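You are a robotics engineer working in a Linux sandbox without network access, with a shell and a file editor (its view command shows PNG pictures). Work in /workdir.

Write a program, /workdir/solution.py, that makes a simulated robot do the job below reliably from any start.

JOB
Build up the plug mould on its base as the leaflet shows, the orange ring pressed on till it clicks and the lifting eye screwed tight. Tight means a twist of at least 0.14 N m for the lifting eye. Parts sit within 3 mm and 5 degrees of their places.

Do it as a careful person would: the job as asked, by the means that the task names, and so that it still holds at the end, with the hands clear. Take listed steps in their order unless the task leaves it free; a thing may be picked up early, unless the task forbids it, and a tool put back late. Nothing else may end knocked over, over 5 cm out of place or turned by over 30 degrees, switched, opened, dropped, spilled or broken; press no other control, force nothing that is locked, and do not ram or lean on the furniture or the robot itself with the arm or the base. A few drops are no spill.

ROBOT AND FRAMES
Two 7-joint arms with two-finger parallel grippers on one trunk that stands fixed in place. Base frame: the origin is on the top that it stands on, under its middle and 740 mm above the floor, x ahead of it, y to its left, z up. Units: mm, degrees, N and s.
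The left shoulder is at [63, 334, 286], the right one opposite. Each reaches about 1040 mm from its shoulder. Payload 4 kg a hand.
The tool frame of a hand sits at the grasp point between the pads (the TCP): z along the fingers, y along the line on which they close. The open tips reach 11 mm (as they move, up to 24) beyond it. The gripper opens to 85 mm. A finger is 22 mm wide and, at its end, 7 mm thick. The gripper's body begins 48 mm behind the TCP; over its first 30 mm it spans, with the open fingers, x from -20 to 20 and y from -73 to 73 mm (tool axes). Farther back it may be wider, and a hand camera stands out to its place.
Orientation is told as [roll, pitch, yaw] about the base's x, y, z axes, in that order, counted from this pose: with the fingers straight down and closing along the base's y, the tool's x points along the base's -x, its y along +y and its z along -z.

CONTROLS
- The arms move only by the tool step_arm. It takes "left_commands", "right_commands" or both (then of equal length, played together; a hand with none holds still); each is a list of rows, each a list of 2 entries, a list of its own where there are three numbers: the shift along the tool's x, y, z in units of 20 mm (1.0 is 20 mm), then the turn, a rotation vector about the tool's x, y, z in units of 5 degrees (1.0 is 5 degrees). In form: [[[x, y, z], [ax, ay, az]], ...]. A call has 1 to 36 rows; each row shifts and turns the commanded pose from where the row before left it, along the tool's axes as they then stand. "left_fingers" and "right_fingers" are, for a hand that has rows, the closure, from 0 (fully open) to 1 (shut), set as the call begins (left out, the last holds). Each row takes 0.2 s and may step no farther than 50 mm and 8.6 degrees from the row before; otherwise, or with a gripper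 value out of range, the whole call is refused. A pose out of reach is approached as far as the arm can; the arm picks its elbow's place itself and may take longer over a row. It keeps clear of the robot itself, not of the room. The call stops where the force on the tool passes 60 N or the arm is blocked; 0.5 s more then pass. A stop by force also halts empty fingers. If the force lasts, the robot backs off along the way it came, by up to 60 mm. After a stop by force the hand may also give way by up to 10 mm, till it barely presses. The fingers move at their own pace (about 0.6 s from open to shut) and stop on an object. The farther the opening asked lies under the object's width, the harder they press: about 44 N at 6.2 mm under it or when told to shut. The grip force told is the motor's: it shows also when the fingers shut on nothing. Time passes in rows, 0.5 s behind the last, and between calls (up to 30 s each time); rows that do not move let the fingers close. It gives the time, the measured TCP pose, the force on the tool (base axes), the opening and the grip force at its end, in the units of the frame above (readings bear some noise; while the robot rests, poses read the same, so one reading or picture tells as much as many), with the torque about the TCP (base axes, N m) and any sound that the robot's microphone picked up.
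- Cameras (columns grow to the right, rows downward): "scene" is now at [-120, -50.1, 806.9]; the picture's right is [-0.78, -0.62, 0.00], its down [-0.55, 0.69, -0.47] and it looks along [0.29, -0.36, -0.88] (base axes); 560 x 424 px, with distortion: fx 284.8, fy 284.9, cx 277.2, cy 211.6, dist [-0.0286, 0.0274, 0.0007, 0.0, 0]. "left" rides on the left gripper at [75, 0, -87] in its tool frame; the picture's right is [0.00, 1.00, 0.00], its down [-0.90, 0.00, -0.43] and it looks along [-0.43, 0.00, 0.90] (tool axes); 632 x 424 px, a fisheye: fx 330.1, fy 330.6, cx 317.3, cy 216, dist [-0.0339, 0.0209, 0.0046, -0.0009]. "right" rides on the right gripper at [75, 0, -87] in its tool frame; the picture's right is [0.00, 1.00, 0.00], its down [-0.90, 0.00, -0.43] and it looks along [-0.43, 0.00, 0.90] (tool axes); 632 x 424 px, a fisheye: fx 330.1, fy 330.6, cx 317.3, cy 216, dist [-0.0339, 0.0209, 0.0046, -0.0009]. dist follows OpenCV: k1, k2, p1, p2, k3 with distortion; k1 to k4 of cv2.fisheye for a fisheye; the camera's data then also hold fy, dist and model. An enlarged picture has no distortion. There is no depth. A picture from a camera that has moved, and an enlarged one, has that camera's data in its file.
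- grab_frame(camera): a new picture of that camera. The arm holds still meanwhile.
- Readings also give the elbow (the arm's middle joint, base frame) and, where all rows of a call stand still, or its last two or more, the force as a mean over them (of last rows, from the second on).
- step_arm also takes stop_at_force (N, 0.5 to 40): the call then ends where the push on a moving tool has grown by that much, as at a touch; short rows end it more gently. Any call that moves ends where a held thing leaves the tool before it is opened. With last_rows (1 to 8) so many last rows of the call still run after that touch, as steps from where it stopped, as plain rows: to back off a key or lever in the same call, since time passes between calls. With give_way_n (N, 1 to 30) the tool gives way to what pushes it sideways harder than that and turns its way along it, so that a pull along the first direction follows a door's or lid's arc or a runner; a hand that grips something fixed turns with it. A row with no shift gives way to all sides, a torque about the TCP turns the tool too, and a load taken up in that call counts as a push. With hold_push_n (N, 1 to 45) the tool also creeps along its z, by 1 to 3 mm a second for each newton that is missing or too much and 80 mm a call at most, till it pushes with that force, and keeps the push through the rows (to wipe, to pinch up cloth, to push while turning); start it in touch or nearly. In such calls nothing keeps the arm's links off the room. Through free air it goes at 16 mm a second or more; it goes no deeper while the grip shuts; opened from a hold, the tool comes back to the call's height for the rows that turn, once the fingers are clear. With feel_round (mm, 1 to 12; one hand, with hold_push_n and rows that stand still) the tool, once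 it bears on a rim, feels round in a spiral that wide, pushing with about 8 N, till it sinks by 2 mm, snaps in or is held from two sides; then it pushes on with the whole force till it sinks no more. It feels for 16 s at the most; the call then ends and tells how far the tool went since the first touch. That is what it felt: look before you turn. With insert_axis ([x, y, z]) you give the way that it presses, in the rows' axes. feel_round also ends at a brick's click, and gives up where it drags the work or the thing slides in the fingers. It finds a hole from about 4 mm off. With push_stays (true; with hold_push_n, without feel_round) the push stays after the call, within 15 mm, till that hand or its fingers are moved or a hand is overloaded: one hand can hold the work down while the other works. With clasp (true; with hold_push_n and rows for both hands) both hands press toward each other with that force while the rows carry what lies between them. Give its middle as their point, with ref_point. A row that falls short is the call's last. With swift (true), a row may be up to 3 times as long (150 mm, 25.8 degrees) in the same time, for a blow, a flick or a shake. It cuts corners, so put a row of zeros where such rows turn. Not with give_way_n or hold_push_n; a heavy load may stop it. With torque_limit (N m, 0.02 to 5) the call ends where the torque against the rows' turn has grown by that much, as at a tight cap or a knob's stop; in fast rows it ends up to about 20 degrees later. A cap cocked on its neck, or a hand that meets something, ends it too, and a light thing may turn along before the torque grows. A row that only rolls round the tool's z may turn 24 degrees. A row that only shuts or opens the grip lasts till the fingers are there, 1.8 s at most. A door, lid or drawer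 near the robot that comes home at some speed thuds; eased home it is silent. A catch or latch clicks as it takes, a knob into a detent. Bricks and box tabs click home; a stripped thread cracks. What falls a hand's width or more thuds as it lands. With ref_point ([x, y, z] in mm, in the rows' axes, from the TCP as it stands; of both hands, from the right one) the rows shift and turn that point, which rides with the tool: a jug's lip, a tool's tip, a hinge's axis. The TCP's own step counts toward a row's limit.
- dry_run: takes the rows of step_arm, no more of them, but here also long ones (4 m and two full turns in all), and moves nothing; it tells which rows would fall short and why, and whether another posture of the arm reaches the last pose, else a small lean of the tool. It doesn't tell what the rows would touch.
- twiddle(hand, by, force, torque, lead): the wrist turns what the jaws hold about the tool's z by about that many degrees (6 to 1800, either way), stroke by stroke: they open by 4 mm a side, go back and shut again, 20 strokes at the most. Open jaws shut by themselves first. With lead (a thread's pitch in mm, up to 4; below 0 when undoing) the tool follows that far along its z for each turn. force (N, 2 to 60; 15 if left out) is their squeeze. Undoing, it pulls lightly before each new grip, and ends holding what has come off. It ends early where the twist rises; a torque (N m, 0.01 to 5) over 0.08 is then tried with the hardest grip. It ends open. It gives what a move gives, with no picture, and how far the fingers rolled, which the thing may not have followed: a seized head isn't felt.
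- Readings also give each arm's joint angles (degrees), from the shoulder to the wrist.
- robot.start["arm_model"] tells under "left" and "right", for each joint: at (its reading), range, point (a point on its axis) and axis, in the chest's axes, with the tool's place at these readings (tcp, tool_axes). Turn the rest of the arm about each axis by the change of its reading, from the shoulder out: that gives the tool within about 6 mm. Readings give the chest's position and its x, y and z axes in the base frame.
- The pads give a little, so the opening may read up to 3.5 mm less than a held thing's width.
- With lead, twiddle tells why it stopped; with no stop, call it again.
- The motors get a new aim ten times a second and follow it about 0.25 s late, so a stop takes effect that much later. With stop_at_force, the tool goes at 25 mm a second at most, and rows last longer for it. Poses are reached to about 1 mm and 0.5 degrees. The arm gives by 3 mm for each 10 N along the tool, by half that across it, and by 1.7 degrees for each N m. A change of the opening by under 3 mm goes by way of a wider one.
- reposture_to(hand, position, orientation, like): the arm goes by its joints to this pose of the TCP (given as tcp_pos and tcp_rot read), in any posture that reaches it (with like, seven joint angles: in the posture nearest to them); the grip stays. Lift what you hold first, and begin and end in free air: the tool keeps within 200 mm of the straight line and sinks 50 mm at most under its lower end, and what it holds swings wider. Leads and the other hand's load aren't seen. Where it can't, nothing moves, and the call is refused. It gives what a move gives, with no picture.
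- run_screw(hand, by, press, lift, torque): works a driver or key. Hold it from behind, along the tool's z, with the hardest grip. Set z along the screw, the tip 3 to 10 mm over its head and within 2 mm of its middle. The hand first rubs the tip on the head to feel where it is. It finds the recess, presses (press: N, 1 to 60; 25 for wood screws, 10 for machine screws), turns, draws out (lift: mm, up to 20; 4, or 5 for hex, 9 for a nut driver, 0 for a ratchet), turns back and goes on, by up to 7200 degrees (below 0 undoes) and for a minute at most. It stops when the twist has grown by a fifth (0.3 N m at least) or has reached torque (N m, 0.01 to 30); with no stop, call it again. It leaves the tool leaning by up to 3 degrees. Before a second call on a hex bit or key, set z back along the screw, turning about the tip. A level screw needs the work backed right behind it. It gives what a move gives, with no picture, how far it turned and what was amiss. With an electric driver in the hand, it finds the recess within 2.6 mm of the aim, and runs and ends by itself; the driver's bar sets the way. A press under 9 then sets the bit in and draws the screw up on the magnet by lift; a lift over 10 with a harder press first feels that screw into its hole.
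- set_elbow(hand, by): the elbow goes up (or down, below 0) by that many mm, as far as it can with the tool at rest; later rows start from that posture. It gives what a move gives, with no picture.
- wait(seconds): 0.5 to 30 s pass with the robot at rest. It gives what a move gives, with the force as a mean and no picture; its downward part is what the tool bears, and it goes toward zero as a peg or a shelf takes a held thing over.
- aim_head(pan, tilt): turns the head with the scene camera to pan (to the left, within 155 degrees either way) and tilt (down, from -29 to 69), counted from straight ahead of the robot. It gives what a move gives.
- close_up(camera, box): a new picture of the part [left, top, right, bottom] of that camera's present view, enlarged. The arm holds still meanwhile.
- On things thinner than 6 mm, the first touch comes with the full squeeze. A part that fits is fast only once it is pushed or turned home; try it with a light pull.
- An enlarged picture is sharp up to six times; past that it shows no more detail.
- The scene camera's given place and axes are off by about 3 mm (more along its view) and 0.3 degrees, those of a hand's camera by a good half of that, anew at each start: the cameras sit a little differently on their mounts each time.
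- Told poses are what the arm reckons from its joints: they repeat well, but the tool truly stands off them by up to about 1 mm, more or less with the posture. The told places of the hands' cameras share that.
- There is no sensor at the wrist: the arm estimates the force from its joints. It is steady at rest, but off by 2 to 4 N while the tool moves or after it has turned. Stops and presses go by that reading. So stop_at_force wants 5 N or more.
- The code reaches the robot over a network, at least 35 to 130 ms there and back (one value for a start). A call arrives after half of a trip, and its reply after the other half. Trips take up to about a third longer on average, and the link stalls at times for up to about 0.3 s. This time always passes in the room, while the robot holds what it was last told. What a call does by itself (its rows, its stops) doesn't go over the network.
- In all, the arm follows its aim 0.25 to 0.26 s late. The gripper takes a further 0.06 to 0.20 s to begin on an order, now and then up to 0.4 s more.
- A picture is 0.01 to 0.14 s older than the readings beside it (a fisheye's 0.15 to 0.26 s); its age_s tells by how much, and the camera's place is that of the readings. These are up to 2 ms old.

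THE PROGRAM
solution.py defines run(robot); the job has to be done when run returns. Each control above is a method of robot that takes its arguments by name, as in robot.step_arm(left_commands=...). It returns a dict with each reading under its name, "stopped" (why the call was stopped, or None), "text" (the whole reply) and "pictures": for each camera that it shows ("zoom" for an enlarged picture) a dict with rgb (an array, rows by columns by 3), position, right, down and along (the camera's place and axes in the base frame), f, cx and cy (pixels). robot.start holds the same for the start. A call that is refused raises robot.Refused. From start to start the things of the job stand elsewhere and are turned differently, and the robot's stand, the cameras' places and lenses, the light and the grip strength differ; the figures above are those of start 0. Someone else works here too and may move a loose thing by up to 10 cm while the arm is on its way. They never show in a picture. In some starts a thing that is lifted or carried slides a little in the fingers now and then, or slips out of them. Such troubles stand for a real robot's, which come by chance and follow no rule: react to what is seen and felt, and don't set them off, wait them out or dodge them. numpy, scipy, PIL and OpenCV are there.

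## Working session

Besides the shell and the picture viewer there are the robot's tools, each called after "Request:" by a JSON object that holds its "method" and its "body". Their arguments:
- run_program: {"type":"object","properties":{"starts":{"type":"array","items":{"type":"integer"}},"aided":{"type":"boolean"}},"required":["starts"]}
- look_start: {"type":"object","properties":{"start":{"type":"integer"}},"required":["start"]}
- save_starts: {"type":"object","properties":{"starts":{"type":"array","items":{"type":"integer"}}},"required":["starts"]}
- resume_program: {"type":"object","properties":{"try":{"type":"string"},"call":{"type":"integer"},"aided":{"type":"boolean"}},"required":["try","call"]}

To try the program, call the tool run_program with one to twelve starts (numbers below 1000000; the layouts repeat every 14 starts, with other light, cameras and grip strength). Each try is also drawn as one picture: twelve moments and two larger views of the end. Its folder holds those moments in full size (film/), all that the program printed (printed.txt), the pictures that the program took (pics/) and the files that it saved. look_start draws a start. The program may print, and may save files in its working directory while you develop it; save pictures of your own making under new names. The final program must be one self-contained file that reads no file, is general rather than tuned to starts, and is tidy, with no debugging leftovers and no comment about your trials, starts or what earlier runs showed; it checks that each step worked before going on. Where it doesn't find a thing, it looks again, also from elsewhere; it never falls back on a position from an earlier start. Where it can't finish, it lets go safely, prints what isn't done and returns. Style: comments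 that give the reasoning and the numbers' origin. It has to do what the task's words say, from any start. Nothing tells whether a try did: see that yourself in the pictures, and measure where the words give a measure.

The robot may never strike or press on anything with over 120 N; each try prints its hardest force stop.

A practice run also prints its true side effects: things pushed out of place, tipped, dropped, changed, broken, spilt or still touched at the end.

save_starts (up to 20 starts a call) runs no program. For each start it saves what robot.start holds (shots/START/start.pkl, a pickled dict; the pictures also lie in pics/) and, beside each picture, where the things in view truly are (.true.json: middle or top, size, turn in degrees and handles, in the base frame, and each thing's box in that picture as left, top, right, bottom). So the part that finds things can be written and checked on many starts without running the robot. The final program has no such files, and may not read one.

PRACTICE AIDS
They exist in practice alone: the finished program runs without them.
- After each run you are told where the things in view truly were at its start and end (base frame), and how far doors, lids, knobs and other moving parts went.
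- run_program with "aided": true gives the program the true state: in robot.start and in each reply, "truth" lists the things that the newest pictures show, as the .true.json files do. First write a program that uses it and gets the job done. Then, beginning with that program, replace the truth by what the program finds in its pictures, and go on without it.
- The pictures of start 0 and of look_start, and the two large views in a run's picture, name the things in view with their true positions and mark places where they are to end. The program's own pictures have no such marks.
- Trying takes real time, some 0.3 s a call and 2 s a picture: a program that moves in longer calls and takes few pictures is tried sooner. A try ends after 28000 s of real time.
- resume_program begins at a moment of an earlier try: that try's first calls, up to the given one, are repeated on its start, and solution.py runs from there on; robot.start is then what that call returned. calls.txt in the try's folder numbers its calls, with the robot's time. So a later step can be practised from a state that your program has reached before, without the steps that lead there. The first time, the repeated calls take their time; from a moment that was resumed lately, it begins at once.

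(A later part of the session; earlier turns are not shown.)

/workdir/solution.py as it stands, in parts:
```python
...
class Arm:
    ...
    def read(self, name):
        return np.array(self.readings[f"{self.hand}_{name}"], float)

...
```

```bash
cd /workdir && cp solution.py dev/final_1715.py && cat > /tmp/chk.py <<'EOF'
import ast,builtins,sys
src=open('/workdir/solution.py').read()
t=ast.parse(src)
defined=set(dir(builtins))
for n in ast.walk(t):
    if isinstance(n,(ast.FunctionDef,ast.ClassDef)): defined.add(n.name)
    elif isinstance(n,ast.Name) and isinstance(n.ctx,(ast.Store,ast.Del)): defined.add(n.id)
    elif isinstance(n,ast.arg): defined.add(n.arg)
    elif isinstance(n,ast.alias): defined.add((n.asname or n.name).split('.')[0])
    elif isinstance(n,ast.ExceptHandler) and n.name: defined.add(n.name)
used=set(n.id for n in ast.walk(t) if isinstance(n,ast.Name) and isinstance(n.ctx,ast.Load))
attrs=set(n.attr for n in ast.walk(t) if isinstance(n,ast.Attribute))
print('undefined',used-defined)
top=set()
for n in t.body:
    if isinstance(n,(ast.FunctionDef,ast.ClassDef)): top.add(n.name)
    if isinstance(n,ast.ClassDef):
        for m in n.body:
            if isinstance(m,ast.FunctionDef): top.add(m.name)
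    if isinstance(n,ast.Assign):
        for x in ast.walk(n):
            if isinstance(x,ast.Name) and isinstance(x.ctx,ast.Store): top.add(x.id)
    if isinstance(n,(ast.Import,ast.ImportFrom)):
        for a in n.names: top.add((a.asname or a.name).split('.')[0])
print('unused',top-used-attrs)
EOF
python3 /tmp/chk.py; cat src/80_job.py
```

```text
undefined set()
unused set()
# ---------------------------------------------------------------- the job

PITCH = 1.25   # of the eye's M8 thread
THREAD = 7.5   # how far over its place the eye stands when its thread takes
TIGHT = 0.14   # N m, as the task asks
NIP = 6        # degrees; the pads give, so each degree against the seat makes about 0.11 N m

RING = "locating ring"
BESIDE_BUSH = 26  # at this opening the fingertips bear on the ring, clear of the bush's 22 mm head


class Impasse(Exception):
    """The job cannot go on."""


class Job(Bench):
    """Takes the parts one by one and puts them on the mould."""

    def __init__(self, robot):
        super().__init__(robot)
        self.load = None
        self.shunned = []  # plans that have not worked out

    # ---- choosing a way

    def stations(self, part, fall=None):
        """Free places where a part can wait for another grasp, upright or after a fall, the
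        nearest first: the host, and the part's poses there for twelve turns."""
        ground, turns = self.ground(part), spins(30)
        if fall is None and not part.kind.stands:
            height = dict(RACK)[part.name][2]
            return [(self.holder, flat(x, y, height) @ turns) for x, y in SOCKETS
                    if ground.over(ground.body, apply(self.holder.T, (x, y, HOLDER_TOP + 2))) > 0]
        rest = np.eye(4) if fall is None else part.kind.rested(fall)
        points, found = envelope(part.shape, rest, 12) * (1, 1, 0), []
        for x, y in itertools.product(range(-300, 331, 45), range(-135, 200, 45)):
            spots = flat(x, y) @ turns
            inland = np.array([apply(spot, points)[:, 1].min() > FRONT + 20 for spot in spots])
            free = inland & (ground.above(ground.body, self.mould.T @ spots, points) > -1)
            if free.any():
                found.append((None, self.mould.T @ spots[free] @ rest))
        middle = (part.T[:2, 3] + self.mould.T[:2, 3]) / 2
        return sorted(found, key=lambda station: norm(station[1][0, :2, 3] - middle))

    def beside(self, part):
        """The ground for taking a part: the fingers go round it, but the rest of the hand must clear it."""
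        ground = self.ground(part)
        ground.body = self.ground().body
        return ground

    def plan(self, part, seat):
        """The best way to bring a part to its seat, or else to a station on the way. One that
        cannot be righted with one grasp is first put on its side, or at least into the open."""
        kind = part.kind
        plan = self.route(part, seat) if tilt_of(part.T) < 20 else None
        rests = [flat(0, 0, 0 if kind.stands else dict(RACK)[part.name][2] - HOLDER_TOP)]
        for fall in (None, *kind.falls):
            if plan and np.isfinite(plan.cost):
                break
            later = []
            if fall is not None:
                rests.append(kind.rested(fall))
                for rest in rests[:-1]:
                    later = later or righting(kind, rests[-1][None], Ground([]), rest)[:16]
            extra = righting(kind, part.T @ spins(kind.period), self.beside(part), rests[-1])
            if fall is None or later:
                plan = self.route(part, seat, extra, fall, later)
        return plan

    def route(self, part, seat, extra=(), fall=None, later=()):
        """The best plan with the usual grasps; the extra ones serve only to reach a station.
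        If the part is to lie there after a fall, one of the later grasps must reach it."""
        kind, ground = part.kind, self.ground(part)
        usual, own = list(grasps(kind)), spins(kind.period)
        options = [*usual, *extra]
        take = hold_costs(self.arms, options, part.T @ own, APPROACH, self.beside(part))
        for old in self.shunned:
            if old.part is part:
                take[self.arms.index(old.arm), [apart(old.grasp, o[0])[1] < 10 for o in options]] += 1.5
        places = pose(seat) @ (spins(0) if kind.threaded else own)
        put = hold_costs(self.arms, usual, self.mould.T @ places, SWEEP if kind.threaded else RELEASE, ground)
        put = np.concatenate([put, np.full((2, len(extra), len(places)), np.inf)], 1)
        if kind.threaded:  # it goes in at any turn, and needs ample room for half a turn clockwise
            put = 2 * np.max([np.roll(put, n, 2) for n in range(len(places) // 2 + 1)], 0)
        grasping = np.array([cost for _, _, cost in options])
        first, last = take.min(2) + grasping, put.min(2) + grasping

        def best(costs, host, places):
            a, g, p = np.unravel_index((first[..., None] + costs).argmin(), costs.shape)
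            return Plan(first[a, g] + costs[a, g, p], part, self.arms[a], options[g][1],
                        options[g][0], own[take[a, g].argmin()], host, places[p])

        plan = best(put, self.mould, places)
        if self.seated(part, seat):  # the eye would take the plate along if it were lifted
            return plan
        useful = np.isfinite(first).any(0) | np.isfinite(last).any(0)
        if plan.cost > 3.5 and np.isfinite(first).any() and np.isfinite(last).any():
            for count, (host, places) in enumerate(self.stations(part, fall)[:40]):
                via = np.full((*first.shape, len(places)), np.inf)
                spots = pose((0, 0, DROP * bool(extra))) @ (host.T @ places if host else places)
                via[:, useful] = hold_costs(self.arms, list(itertools.compress(options, useful)),
                                            spots, APPROACH, ground)
                if later:
                    onward = hold_costs(self.arms, later, places, APPROACH, ground).min((0, 1))
                else:
                    onward = (via + last[..., None]).min((0, 1))
                    onward = np.array([min(cost for cost, other in zip(onward, places)
                                           if kind.alike(place, other)) for place in places])
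                plan = min(plan, best(via + onward + 1, host, places), key=lambda p: p.cost)
                if plan.cost < 2 + count / 4 + 3 * bool(extra):
                    break
        return plan

    def way_to_drag(self, part):
        """The best plan to pull a part that is hemmed in toward the open, or None."""
        ground, to_mould = self.ground(part), inverse(self.mould.T)
        shoulders = np.array([arm.linkage.shoulder for arm in self.arms])
        tools, costs = pressings(part)

        def inland(spot):
            return apply(to_mould, spot)[1] > FRONT + 25

        def cost_at(arm, tools):
            return hand_cost(ground, tools, 0, 0) + column_cost(arm, ground, tools)

        best, ways = None, ways_out(part, ground, shoulders, inland)
        tried = [old.place for old in self.shunned if old.part is part and not old.width]
        for arm in self.arms:
            free = np.isfinite(cost_at(arm, tools))
            for crowd, shift in ways if free.any() else ():
                place, least = shifted(part.T, shift), best.cost if best else np.inf
                if crowd < least and all(apart(old, place)[0] > 10 for old in tried):
                    along = [cost_at(arm, pose(share * shift) @ tools[free]) for share in (0, 0.33, 0.67, 1)]
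                    cost = crowd + costs[free] + np.max(along, 0)
                    if cost.min() < least:
                        grasp = inverse(part.T) @ tools[free][cost.argmin()]
                        best = Plan(cost.min(), part, arm, 0, grasp, np.eye(4), None, place)
        return best

    # ---- taking and putting

    def approach(self, plan, gap):
        """Brings the fingers over a part and tells the tool's pose at it; None if the part
        is not where it was thought to be."""
        arm, part = plan.arm, plan.part
        take = part.T @ plan.spin @ plan.grasp
        high = hover(take, plan.width, part.shape.corners(part.T)[:, 2].max())
        aloft = arm.aloft(high)
        cost, joints = arm.strain(np.array([aloft, high, take]), self.ground(part))
        self.travel(arm, aloft, joints[cost.sum(1).argmin(), 0])
        if not arm.reaches(high, take):
            raise Trouble(f"the {part.name} is out of reach that way")
        arm.move(high)

        view = arm.look(around(part.shape, part.T, 14))
        T, score = measure(view, part.kind, part.shape, part.T, self.solids(part), 5)
        note("seen", part.name, T, "moved", T[:3, 3] - part.T[:3, 3], score, true_off(part, T))  # DEBUG
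        show("seen " + part.name, view, [(part.shape, T)])  # DEBUG
        # A plate or block that has been pushed along its length still matches by half.
        confirmed, part.confirmed = part.confirmed, False
        if score < (0.35 if confirmed else 0.65 if part.kind.size.max() > 55 else 0.5):
            self.find_again(part, confirmed)
            return None
        part.T = levelled(part.kind, T, part.T)
        take = raised(part.T, np.clip(T[2, 3] - part.T[2, 3], -1.5, 1.5)) @ plan.spin @ plan.grasp
        arm.move(withdrawn(take, high[2, 3] - take[2, 3] - 12), gap=gap)
        return take

    def pick(self, plan):
        """Grips a part; tells whether it was where it was thought to be."""
        arm, part = plan.arm, plan.part
        take = self.approach(plan, plan.width + APPROACH)
        if take is None:
            return False
        if arm.feel(take, force=12):
            raise Trouble(f"the fingers touched something beside the {part.name}")
        arm.grip(0)
        note("grip", arm.gap, arm.read("contact_force"), apart(arm.tool, take))  # DEBUG
        if not plan.width - 4.5 < arm.gap < plan.width + 1.5:
            arm.grip(max(arm.gap, plan.width) + RELEASE)
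            self.hunt(part, part.T[:3, 3])
            raise Trouble(f"the fingers did not close on the {part.name}")
        # The pads centre the part between them; along them it stays as it lay.
        slip = (inverse(arm.tool) @ take)[:3, 3] * (1, 0, 1)
        self.load = Load(arm, part, plan.width, pose(slip) @ inverse(plan.grasp))
        self.racked.pop(part, None)
        return True

    def drag(self, part):
        """Presses on a part that no grasp can reach and pulls it toward the open: the pads
        grip better than the bench does. The arm gives by 3 mm under 10 N."""
        plan = part.confirmed and self.way_to_drag(part)
        note("DRAG", part.name, part.T, plan and (plan.place, plan.arm.hand, plan.cost, tilt_of(part.T @ plan.grasp)))  # DEBUG
        if not plan:
            self.find_again(part)
            raise Trouble(f"no way was found to fetch the {part.name}")
        self.shunned.append(plan)
        arm, shift = plan.arm, (plan.place - part.T)[:3, 3]
        top = self.approach(plan, 0)
        if top is None:
            return
        if arm.feel(raised(top, -part.shape.corners(part.T)[:, 2].max() + 3), force=7, stride=2):
            note("drag from", arm.tool[:3, 3] - top[:3, 3], arm.read("contact_force"))  # DEBUG
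            pressed = raised(arm.tool, -2.5)
            arm.feel(pressed, shifted(pressed, shift), force=25, stride=3)
            note("drag to", arm.tool[:3, 3] - top[:3, 3], arm.read("contact_force"))  # DEBUG
        arm.move(raised(arm.tool, 25), stride=6)
        self.hunt(part, plan.place[:3, 3])

    def sight(self, arm, host, place, part, T):
        """The pose of the host as this arm's camera and readings have it near a place, seen
        past a part at T; and the picture."""
        seat, hiders = place[:3, 3], [(part.shape, T)]
        _, points, _, _, _ = arm.view(arm.lens).edges(host.shape, host.T, hiders)
        frame = apply(host.T, np.vstack([square(seat, 20), points[norm(points - seat) < 100]]))
        view = arm.look(frame if self.load else np.vstack([frame, around(part.shape, T, 10)]))
        found, score = seek(view, host.shape, host.T, (4, 4, 2, 0, 0, 0), (1.3, 1.3, 2, 1, 1, 1),
                            (2, 2, 1, 0.25, 0.25, 0.5), host.T @ pose(seat), hiders)
        note(host.name, apply(found, seat) - apply(host.T, seat), turn_of(inverse(host.T) @ found), score)  # DEBUG
        show(host.name, view, [(host.shape, found)])  # DEBUG
        return found if score > 0.35 else host.T, view

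    def insert(self, host, place):
        """Brings the load home onto a place; tells its pose there."""
        load, arm, kind = self.load, self.load.arm, self.load.part.kind
        ground, on_mould = self.ground(load.part), host is self.mould
        outlook = load.outlook(host, place, ground)
        load.carry(outlook, ground)
        for _ in range(3):
            load.measure()
            goal = self.sight(arm, host, place, load.part, load.T)[0] @ place
            over = raised(load.tool_for(goal), (kind.entry if on_mould else 14) + 4)
            arm.move(raised(over, max(arm.tool[2, 3] - over[2, 3], 0)), over, stride=20)
            # A part that sits deep in the fingers falls the last bit along its guides.
            if not on_mould:
                short = load.shortfall(goal, HOLDER_TOP + 1.5)
            elif kind.threaded:
                short = THREAD
            elif load.part.name == RING:  # a snap that comes between two calls might not be heard
                short = 3
            else:
                lowest = min(min(feet) for _, _, feet in kind.grips)
                short = min(load.shortfall(goal, goal[2, 3] + lowest - 1.5), kind.entry / 2)
            left = load.lower(raised(goal, short), 5 if short == THREAD else 1.5)
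            if left > 3:
                load.feel_round()
                left = load.lower(raised(goal, short))
            slid = load.slid([(host.shape, goal @ inverse(place))])
            note("home", left, short, slid)  # DEBUG
            # Well onto its guides, a part finds the rest of its way when it is let go.
            if left + slid < (3 if kind.threaded else max(3, 0.4 * kind.entry)):
                return goal
            arm.move(raised(arm.tool, outlook[2, 3] - arm.tool[2, 3]), outlook, stride=8)
        raise Trouble(f"the {load.part.name} does not go home")

    def set_down(self, host, place):
        """Leaves the load at a station."""
        load, part = self.load, self.load.part
        if host:
            self.insert(host, place)
            self.racked[part] = place
        else:
            load.carry(raised(load.tool_for(place), 25), self.ground(part))
            load.measure()
            low = raised(place, load.shortfall(place, 1.5))
            load.arm.move(raised(load.tool_for(low), 8))
            load.lower(low)
        part.T, self.load = host.T @ place if host else place, None
        load.release()

    def check(self, arm, part, place):
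        """Looks whether a part is on its place; if that is not clear, again from another side."""
        goal = self.mould.T @ place
        for again in (True, False):
            mould, view = self.sight(arm, self.mould, place, part, goal)
            _, score = fit(prepared(view, part.kind, goal[:3, 3]), part.shape, mould @ place,
                           (0.5, 0.5, 1, 0.5, 0.5, 0.5), hiders=[(self.mould.shape, mould)])
            note("placed", part.name, _[:3, 3] - (mould @ place)[:3, 3], score, true_off(part, goal))  # DEBUG
            show("placed " + part.name, view, [(part.shape, _)])  # DEBUG
            if score > 0.45:
                return True
            if again:
                arm = self.visit(goal[:3, 3], 200, unlike=[view.camera]) or arm
        return False

    # ---- the ring and the eye

    def clicked(self):
        """Whether the ring has been heard to snap on, and not to pop off since."""
        sounds = self.arms[0].readings["sounds"]
        return sounds.rfind("snap") > sounds.rfind("pop")

    def press(self, plan):
        """Presses on a ring that has not been heard to snap; tells whether it is home. It must
        not be lifted, for it would take the plate along if it is fast after all. The snap takes
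        5 N, so a ring that bears 18 N at its proper height is home, heard or not."""
        arm, take = plan.arm, self.approach(plan, BESIDE_BUSH)
        if take is None:
            return False
        top = (self.mould.T @ plan.place)[2, 3] + plan.part.kind.height
        home = raised(take, top - fingertips(take, BESIDE_BUSH))
        touched = arm.feel(raised(home, 4), raised(home, -20), force=18, stride=2)
        left = arm.tool[2, 3] - home[2, 3]
        note("press", touched, left, arm.read("contact_force"), self.clicked())  # DEBUG
        arm.move(raised(home, 22), stride=8)
        if not (self.clicked() or touched and -4 < left < 2):
            raise Trouble("the ring does not go home")
        return True

    @staticmethod
    def wring(arm, axis, by, stride, gap, **limit):
        """Turns the gripped eye clockwise about axis and lets go. Tells whether the turn was
        stopped, and the twist at its end. The torque reading drifts by 0.35 N m over half a
        turn, so the twist is taken from how the reading falls as the fingers open."""
        start = inverse(axis) @ arm.tool
        way = [axis @ flat(0, 0, -PITCH * angle / 360, -angle) @ start
               for angle in np.linspace(0, by, int(by / stride) + 2)[1:]]
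        stopped = arm.play(arm.rows(way, 30, 8.5) + [STILL], **limit)
        twist = arm.read("torque")[2]
        arm.grip(gap)
        return bool(stopped), twist - arm.read("torque")[2]

    def screw(self, plan, goal):
        """Screws the eye in by half turns; after each it looks the same to the fingers. Near
        the seat, a short nip with a fresh grip tells whether it is tight: then the twist is
        felt, and the eye is seen to stay behind the fingers."""
        arm, part, gap = plan.arm, plan.part, plan.width + SWEEP
        high, nip = (self.load.T - goal)[2, 3], False
        part.T, self.load = self.load.T, None  # from here on the eye must not be lifted

        def turned(T):
            return 90 + wrap(-yaw_of(inverse(goal) @ T) - 90)

        for _ in range(70):  # 12 half turns; a false stop on one adds two strokes
            by = 180 - turned(arm.tool @ inverse(plan.grasp))
            if nip or high < 2 and by < 2 * NIP:
                stopped, twist = self.wring(arm, goal, NIP, 1.5, gap)
            else:
                stopped, twist = self.wring(arm, goal, by, 8 if high > 2 else 5.3, gap, torque_limit=0.45)
            hand = turned(arm.tool @ inverse(plan.grasp))
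            guess = raised(goal, high - (not nip) * PITCH / 2) @ flat(0, 0, 0, -hand)
            view = arm.look(around(part.shape, guess, 15))
            T, score = seek(view, part.shape, guess, (2, 2, 2, 0, 0, 18), (1, 1, 1, 1, 1, 3),
                            (0.7, 0.7, 2, 0.3, 0.3, 10))
            note("eye", nip, stopped, hand, "twist", twist, "lag", hand - turned(T), T[:3, 3] - goal[:3, 3], score, true_off(part, goal))  # DEBUG
            show("eye", view, [(part.shape, T)])  # DEBUG
            if score < 0.5:
                raise Trouble("the eye is not seen in its hole")
            part.T, high, lag = T, T[2, 3] - goal[2, 3], hand - turned(T)
            if nip and twist > 2 * TIGHT and lag > 2:
                if high > 2.5:
                    raise Trouble("the eye has jammed in its thread")
                arm.move(hover(arm.tool, gap, goal[2, 3] + part.kind.height), stride=12)
                return
            nip = stopped or lag > 1.5 or high < 1.5 and not nip
            back = (turned(T) + 8) % 180 - 8
            arm.move(*(raised(goal, high) @ flat(0, 0, 0, -angle) @ plan.grasp
                       for angle in np.linspace(hand, back, int(abs(hand - back) / 15) + 2)[1:]), turning=8)
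            arm.grip(0)
        raise Trouble("the eye does not get tight")

    # ---- one step of the leaflet

    def seated(self, part, seat):
        """Whether a part stands on its seat already, or the eye in its hole. At that height
        it cannot be beside its guides, and the two arms' readings differ by up to 3 mm."""
        T, kind = inverse(self.mould.T @ pose(seat)) @ part.T, part.kind
        if kind.threaded:
            return norm(T[:2, 3]) < 6 and T[2, 3] < THREAD + 2.5 and tilt_of(T) < 8
        return (norm(T[:2, 3]) < 5 and T[2, 3] < 2.5 and tilt_of(T) < 4
                and (not kind.period or abs(wrap(yaw_of(T), kind.period)) < 3))

    def attempt(self, name, seat):
        """One go at a step; tells the part once it is on."""
        twins = [part for part in self.parts if part.name == name]
        for part in twins:
            if part.T is None:
                self.hunt(part, self.mould.T[:3, 3])
        twins = [part for part in twins if part.T is not None]
        if not twins:
            raise Impasse(f"the {name} was not found")
        for part in twins:
            if self.seated(part, seat) and not part.kind.threaded and (name != RING or self.clicked()):
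                return part
        # What has fallen comes first, even if it is hard to fetch, for it may be in the way.
        plan = min((self.plan(part, seat) for part in twins),
                   key=lambda plan: min(plan.cost, 25) - 30 * plan.part.fallen)
        log_plan(self, plan)  # DEBUG
        part, arm, goal = plan.part, plan.arm, self.mould.T @ plan.place
        if not np.isfinite(plan.cost):
            self.drag(part)
            return None
        if name == RING and self.seated(part, seat):
            self.shunned.append(plan)
            return part if self.press(plan) else None
        threaded_in = part.kind.threaded and self.seated(part, seat)
        if threaded_in:  # the fingers come down within the half turn that was planned
            spin = min(spins(180), key=lambda spin: (8 - yaw_of(inverse(goal) @ part.T @ spin)) % 360)
            plan = plan._replace(spin=spin)
        self.shunned.append(plan)
        was = part.T
        if not self.pick(plan):
            if part.T is None or apart(was, part.T)[0] > 5:  # else it is badly seen from that side
                self.shunned.pop()
            return None
        load = self.load
        if plan.host is not self.mould:
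            self.set_down(plan.host, plan.place)
            self.shunned.clear()
            return None
        if threaded_in:
            goal[:2, 3] = part.T[:2, 3]
        else:
            goal = self.insert(self.mould, plan.place)
        if part.kind.threaded:
            self.screw(plan, goal)
            return part
        part.T, self.load = goal, None
        if name == RING:  # the arm gives, so 6 mm beyond the place make a push of 10 N or more
            arm.feel(raised(load.tool_for(goal), -6), force=16, stride=1)
            note("pushed", arm.tool[2, 3] - load.tool_for(goal)[2, 3], arm.read("contact_force"))  # DEBUG
        load.release()
        if not self.check(arm, part, plan.place):
            part.fallen = True
            self.hunt(part, goal[:3, 3])
            raise Trouble(f"the {name} was not seen on its place")
        if name == RING and not self.clicked():
            raise Trouble("the ring was not heard to click")
        return part

    def find_again(self, part, confirmed=True):
        """Searches for a part that is not where it was. One that stood in the holder has most
        likely been moved with it, unless the holder's place has just been confirmed."""
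        holder = self.holder
        if part in self.racked and not confirmed:
            before, holder.T = holder.T, None
            self.search([before[:3, 3], *self.overview()], 340, [holder])
            if holder.T is None:
                self.settle_on(holder, before)
            part.confirmed = True
        else:
            self.hunt(part, part.T[:3, 3])

    def fell_back(self, part):
        """Whether a part that was lost has dropped back to where it was taken from."""
        arm = self.visit(apply(part.T, part.kind.middle), 230)
        return arm and measure(arm.look(around(part.shape, part.T, 14)), part.kind, part.shape,
                               part.T, self.solids(part))[1] > 0.6

    def put_aside(self):
        """Sets the load down wherever its grasp allows: standing safely if possible, else
        lying, and else standing loose."""
        load, part = self.load, self.load.part
        ground, skip = self.ground(part), load.failures
        load.failures += 1
        for fall in (None, *part.kind.falls, (0, 0, 0)):
            for most in (4, np.inf):
                for host, places in self.stations(part, fall):
                    spots = pose((0, 0, DROP)) @ (host.T @ places if host else places)
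                    costs = hold_costs([load.arm], [(inverse(load.hold), load.width, 0)],
                                       spots, RELEASE, ground)[0, 0]
                    if costs.min() < most:
                        if not skip:
                            return self.set_down(host, places[costs.argmin()])
                        skip -= 1
        raise Trouble(f"there is no room to set the {part.name} down")

    def recover(self):
        """Frees the hands after a trouble."""
        load = self.load
        if load and load.lost:
            self.load, load.part.fallen = None, True
            load.arm.grip(OPEN)
            # The loss is told some rows late, so the part is sought a little way back.
            back = load.source - load.T[:3, 3]
            if norm(load.T[:2, 3] - load.part.T[:2, 3]) > 60 or not self.fell_back(load.part):
                self.hunt(load.part, load.T[:3, 3] + unit(back) * min(norm(back) / 2, 80))
        elif load:
            self.put_aside()
        for arm in self.arms:
            if arm.tool[2, 3] < ALOFT - 5:
                arm.grip(min(arm.gap + RELEASE, OPEN))
                arm.rise()

    def fit_on(self, name, seat):
        """Goes on with a step till it is done, and enters the part in the mould's shape."""
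        for _ in range(20):
            try:
                self.recover()
                part = self.attempt(name, np.array(seat, float))
            except Trouble as trouble:
                print(f"Trying again: {trouble}")
                note("TROUBLE", trouble)  # DEBUG
                continue
            if part:
                self.parts.remove(part)
                self.mould.shape.join(part.shape, np.array(seat, float))
                self.shunned.clear()
                return
        raise Impasse(f"the {name} could not be put on")

    def finish(self):
        """Leaves the hands empty and high over the bench. A part for which no room is found
        is lowered where it is, till it rests on something."""
        for anywhere in (False, False, True, True):
            try:
                load = self.load
                if load and (load.lost or anywhere):
                    self.load = None
                    if not load.lost:
                        height = load.part.shape.corners(load.T)[:, 2].min()
                        load.arm.feel(raised(load.arm.tool, -height), force=11)
                self.recover()
                return
            except Trouble as trouble:
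                print(f"While clearing the hands: {trouble}")


def run(robot):
    job = Job(robot)
    try:
        job.survey()
        for name, seat in LEAFLET:
            checkpoint(job)  # DEBUG
            job.fit_on(name, seat)
        print("The mould is built up, the ring has clicked and the eye is tight.")
    except (Trouble, Impasse) as trouble:
        print(f"Stopped, as {trouble}. Not put on: {', '.join(part.name for part in job.parts)}.")
    job.finish()
```

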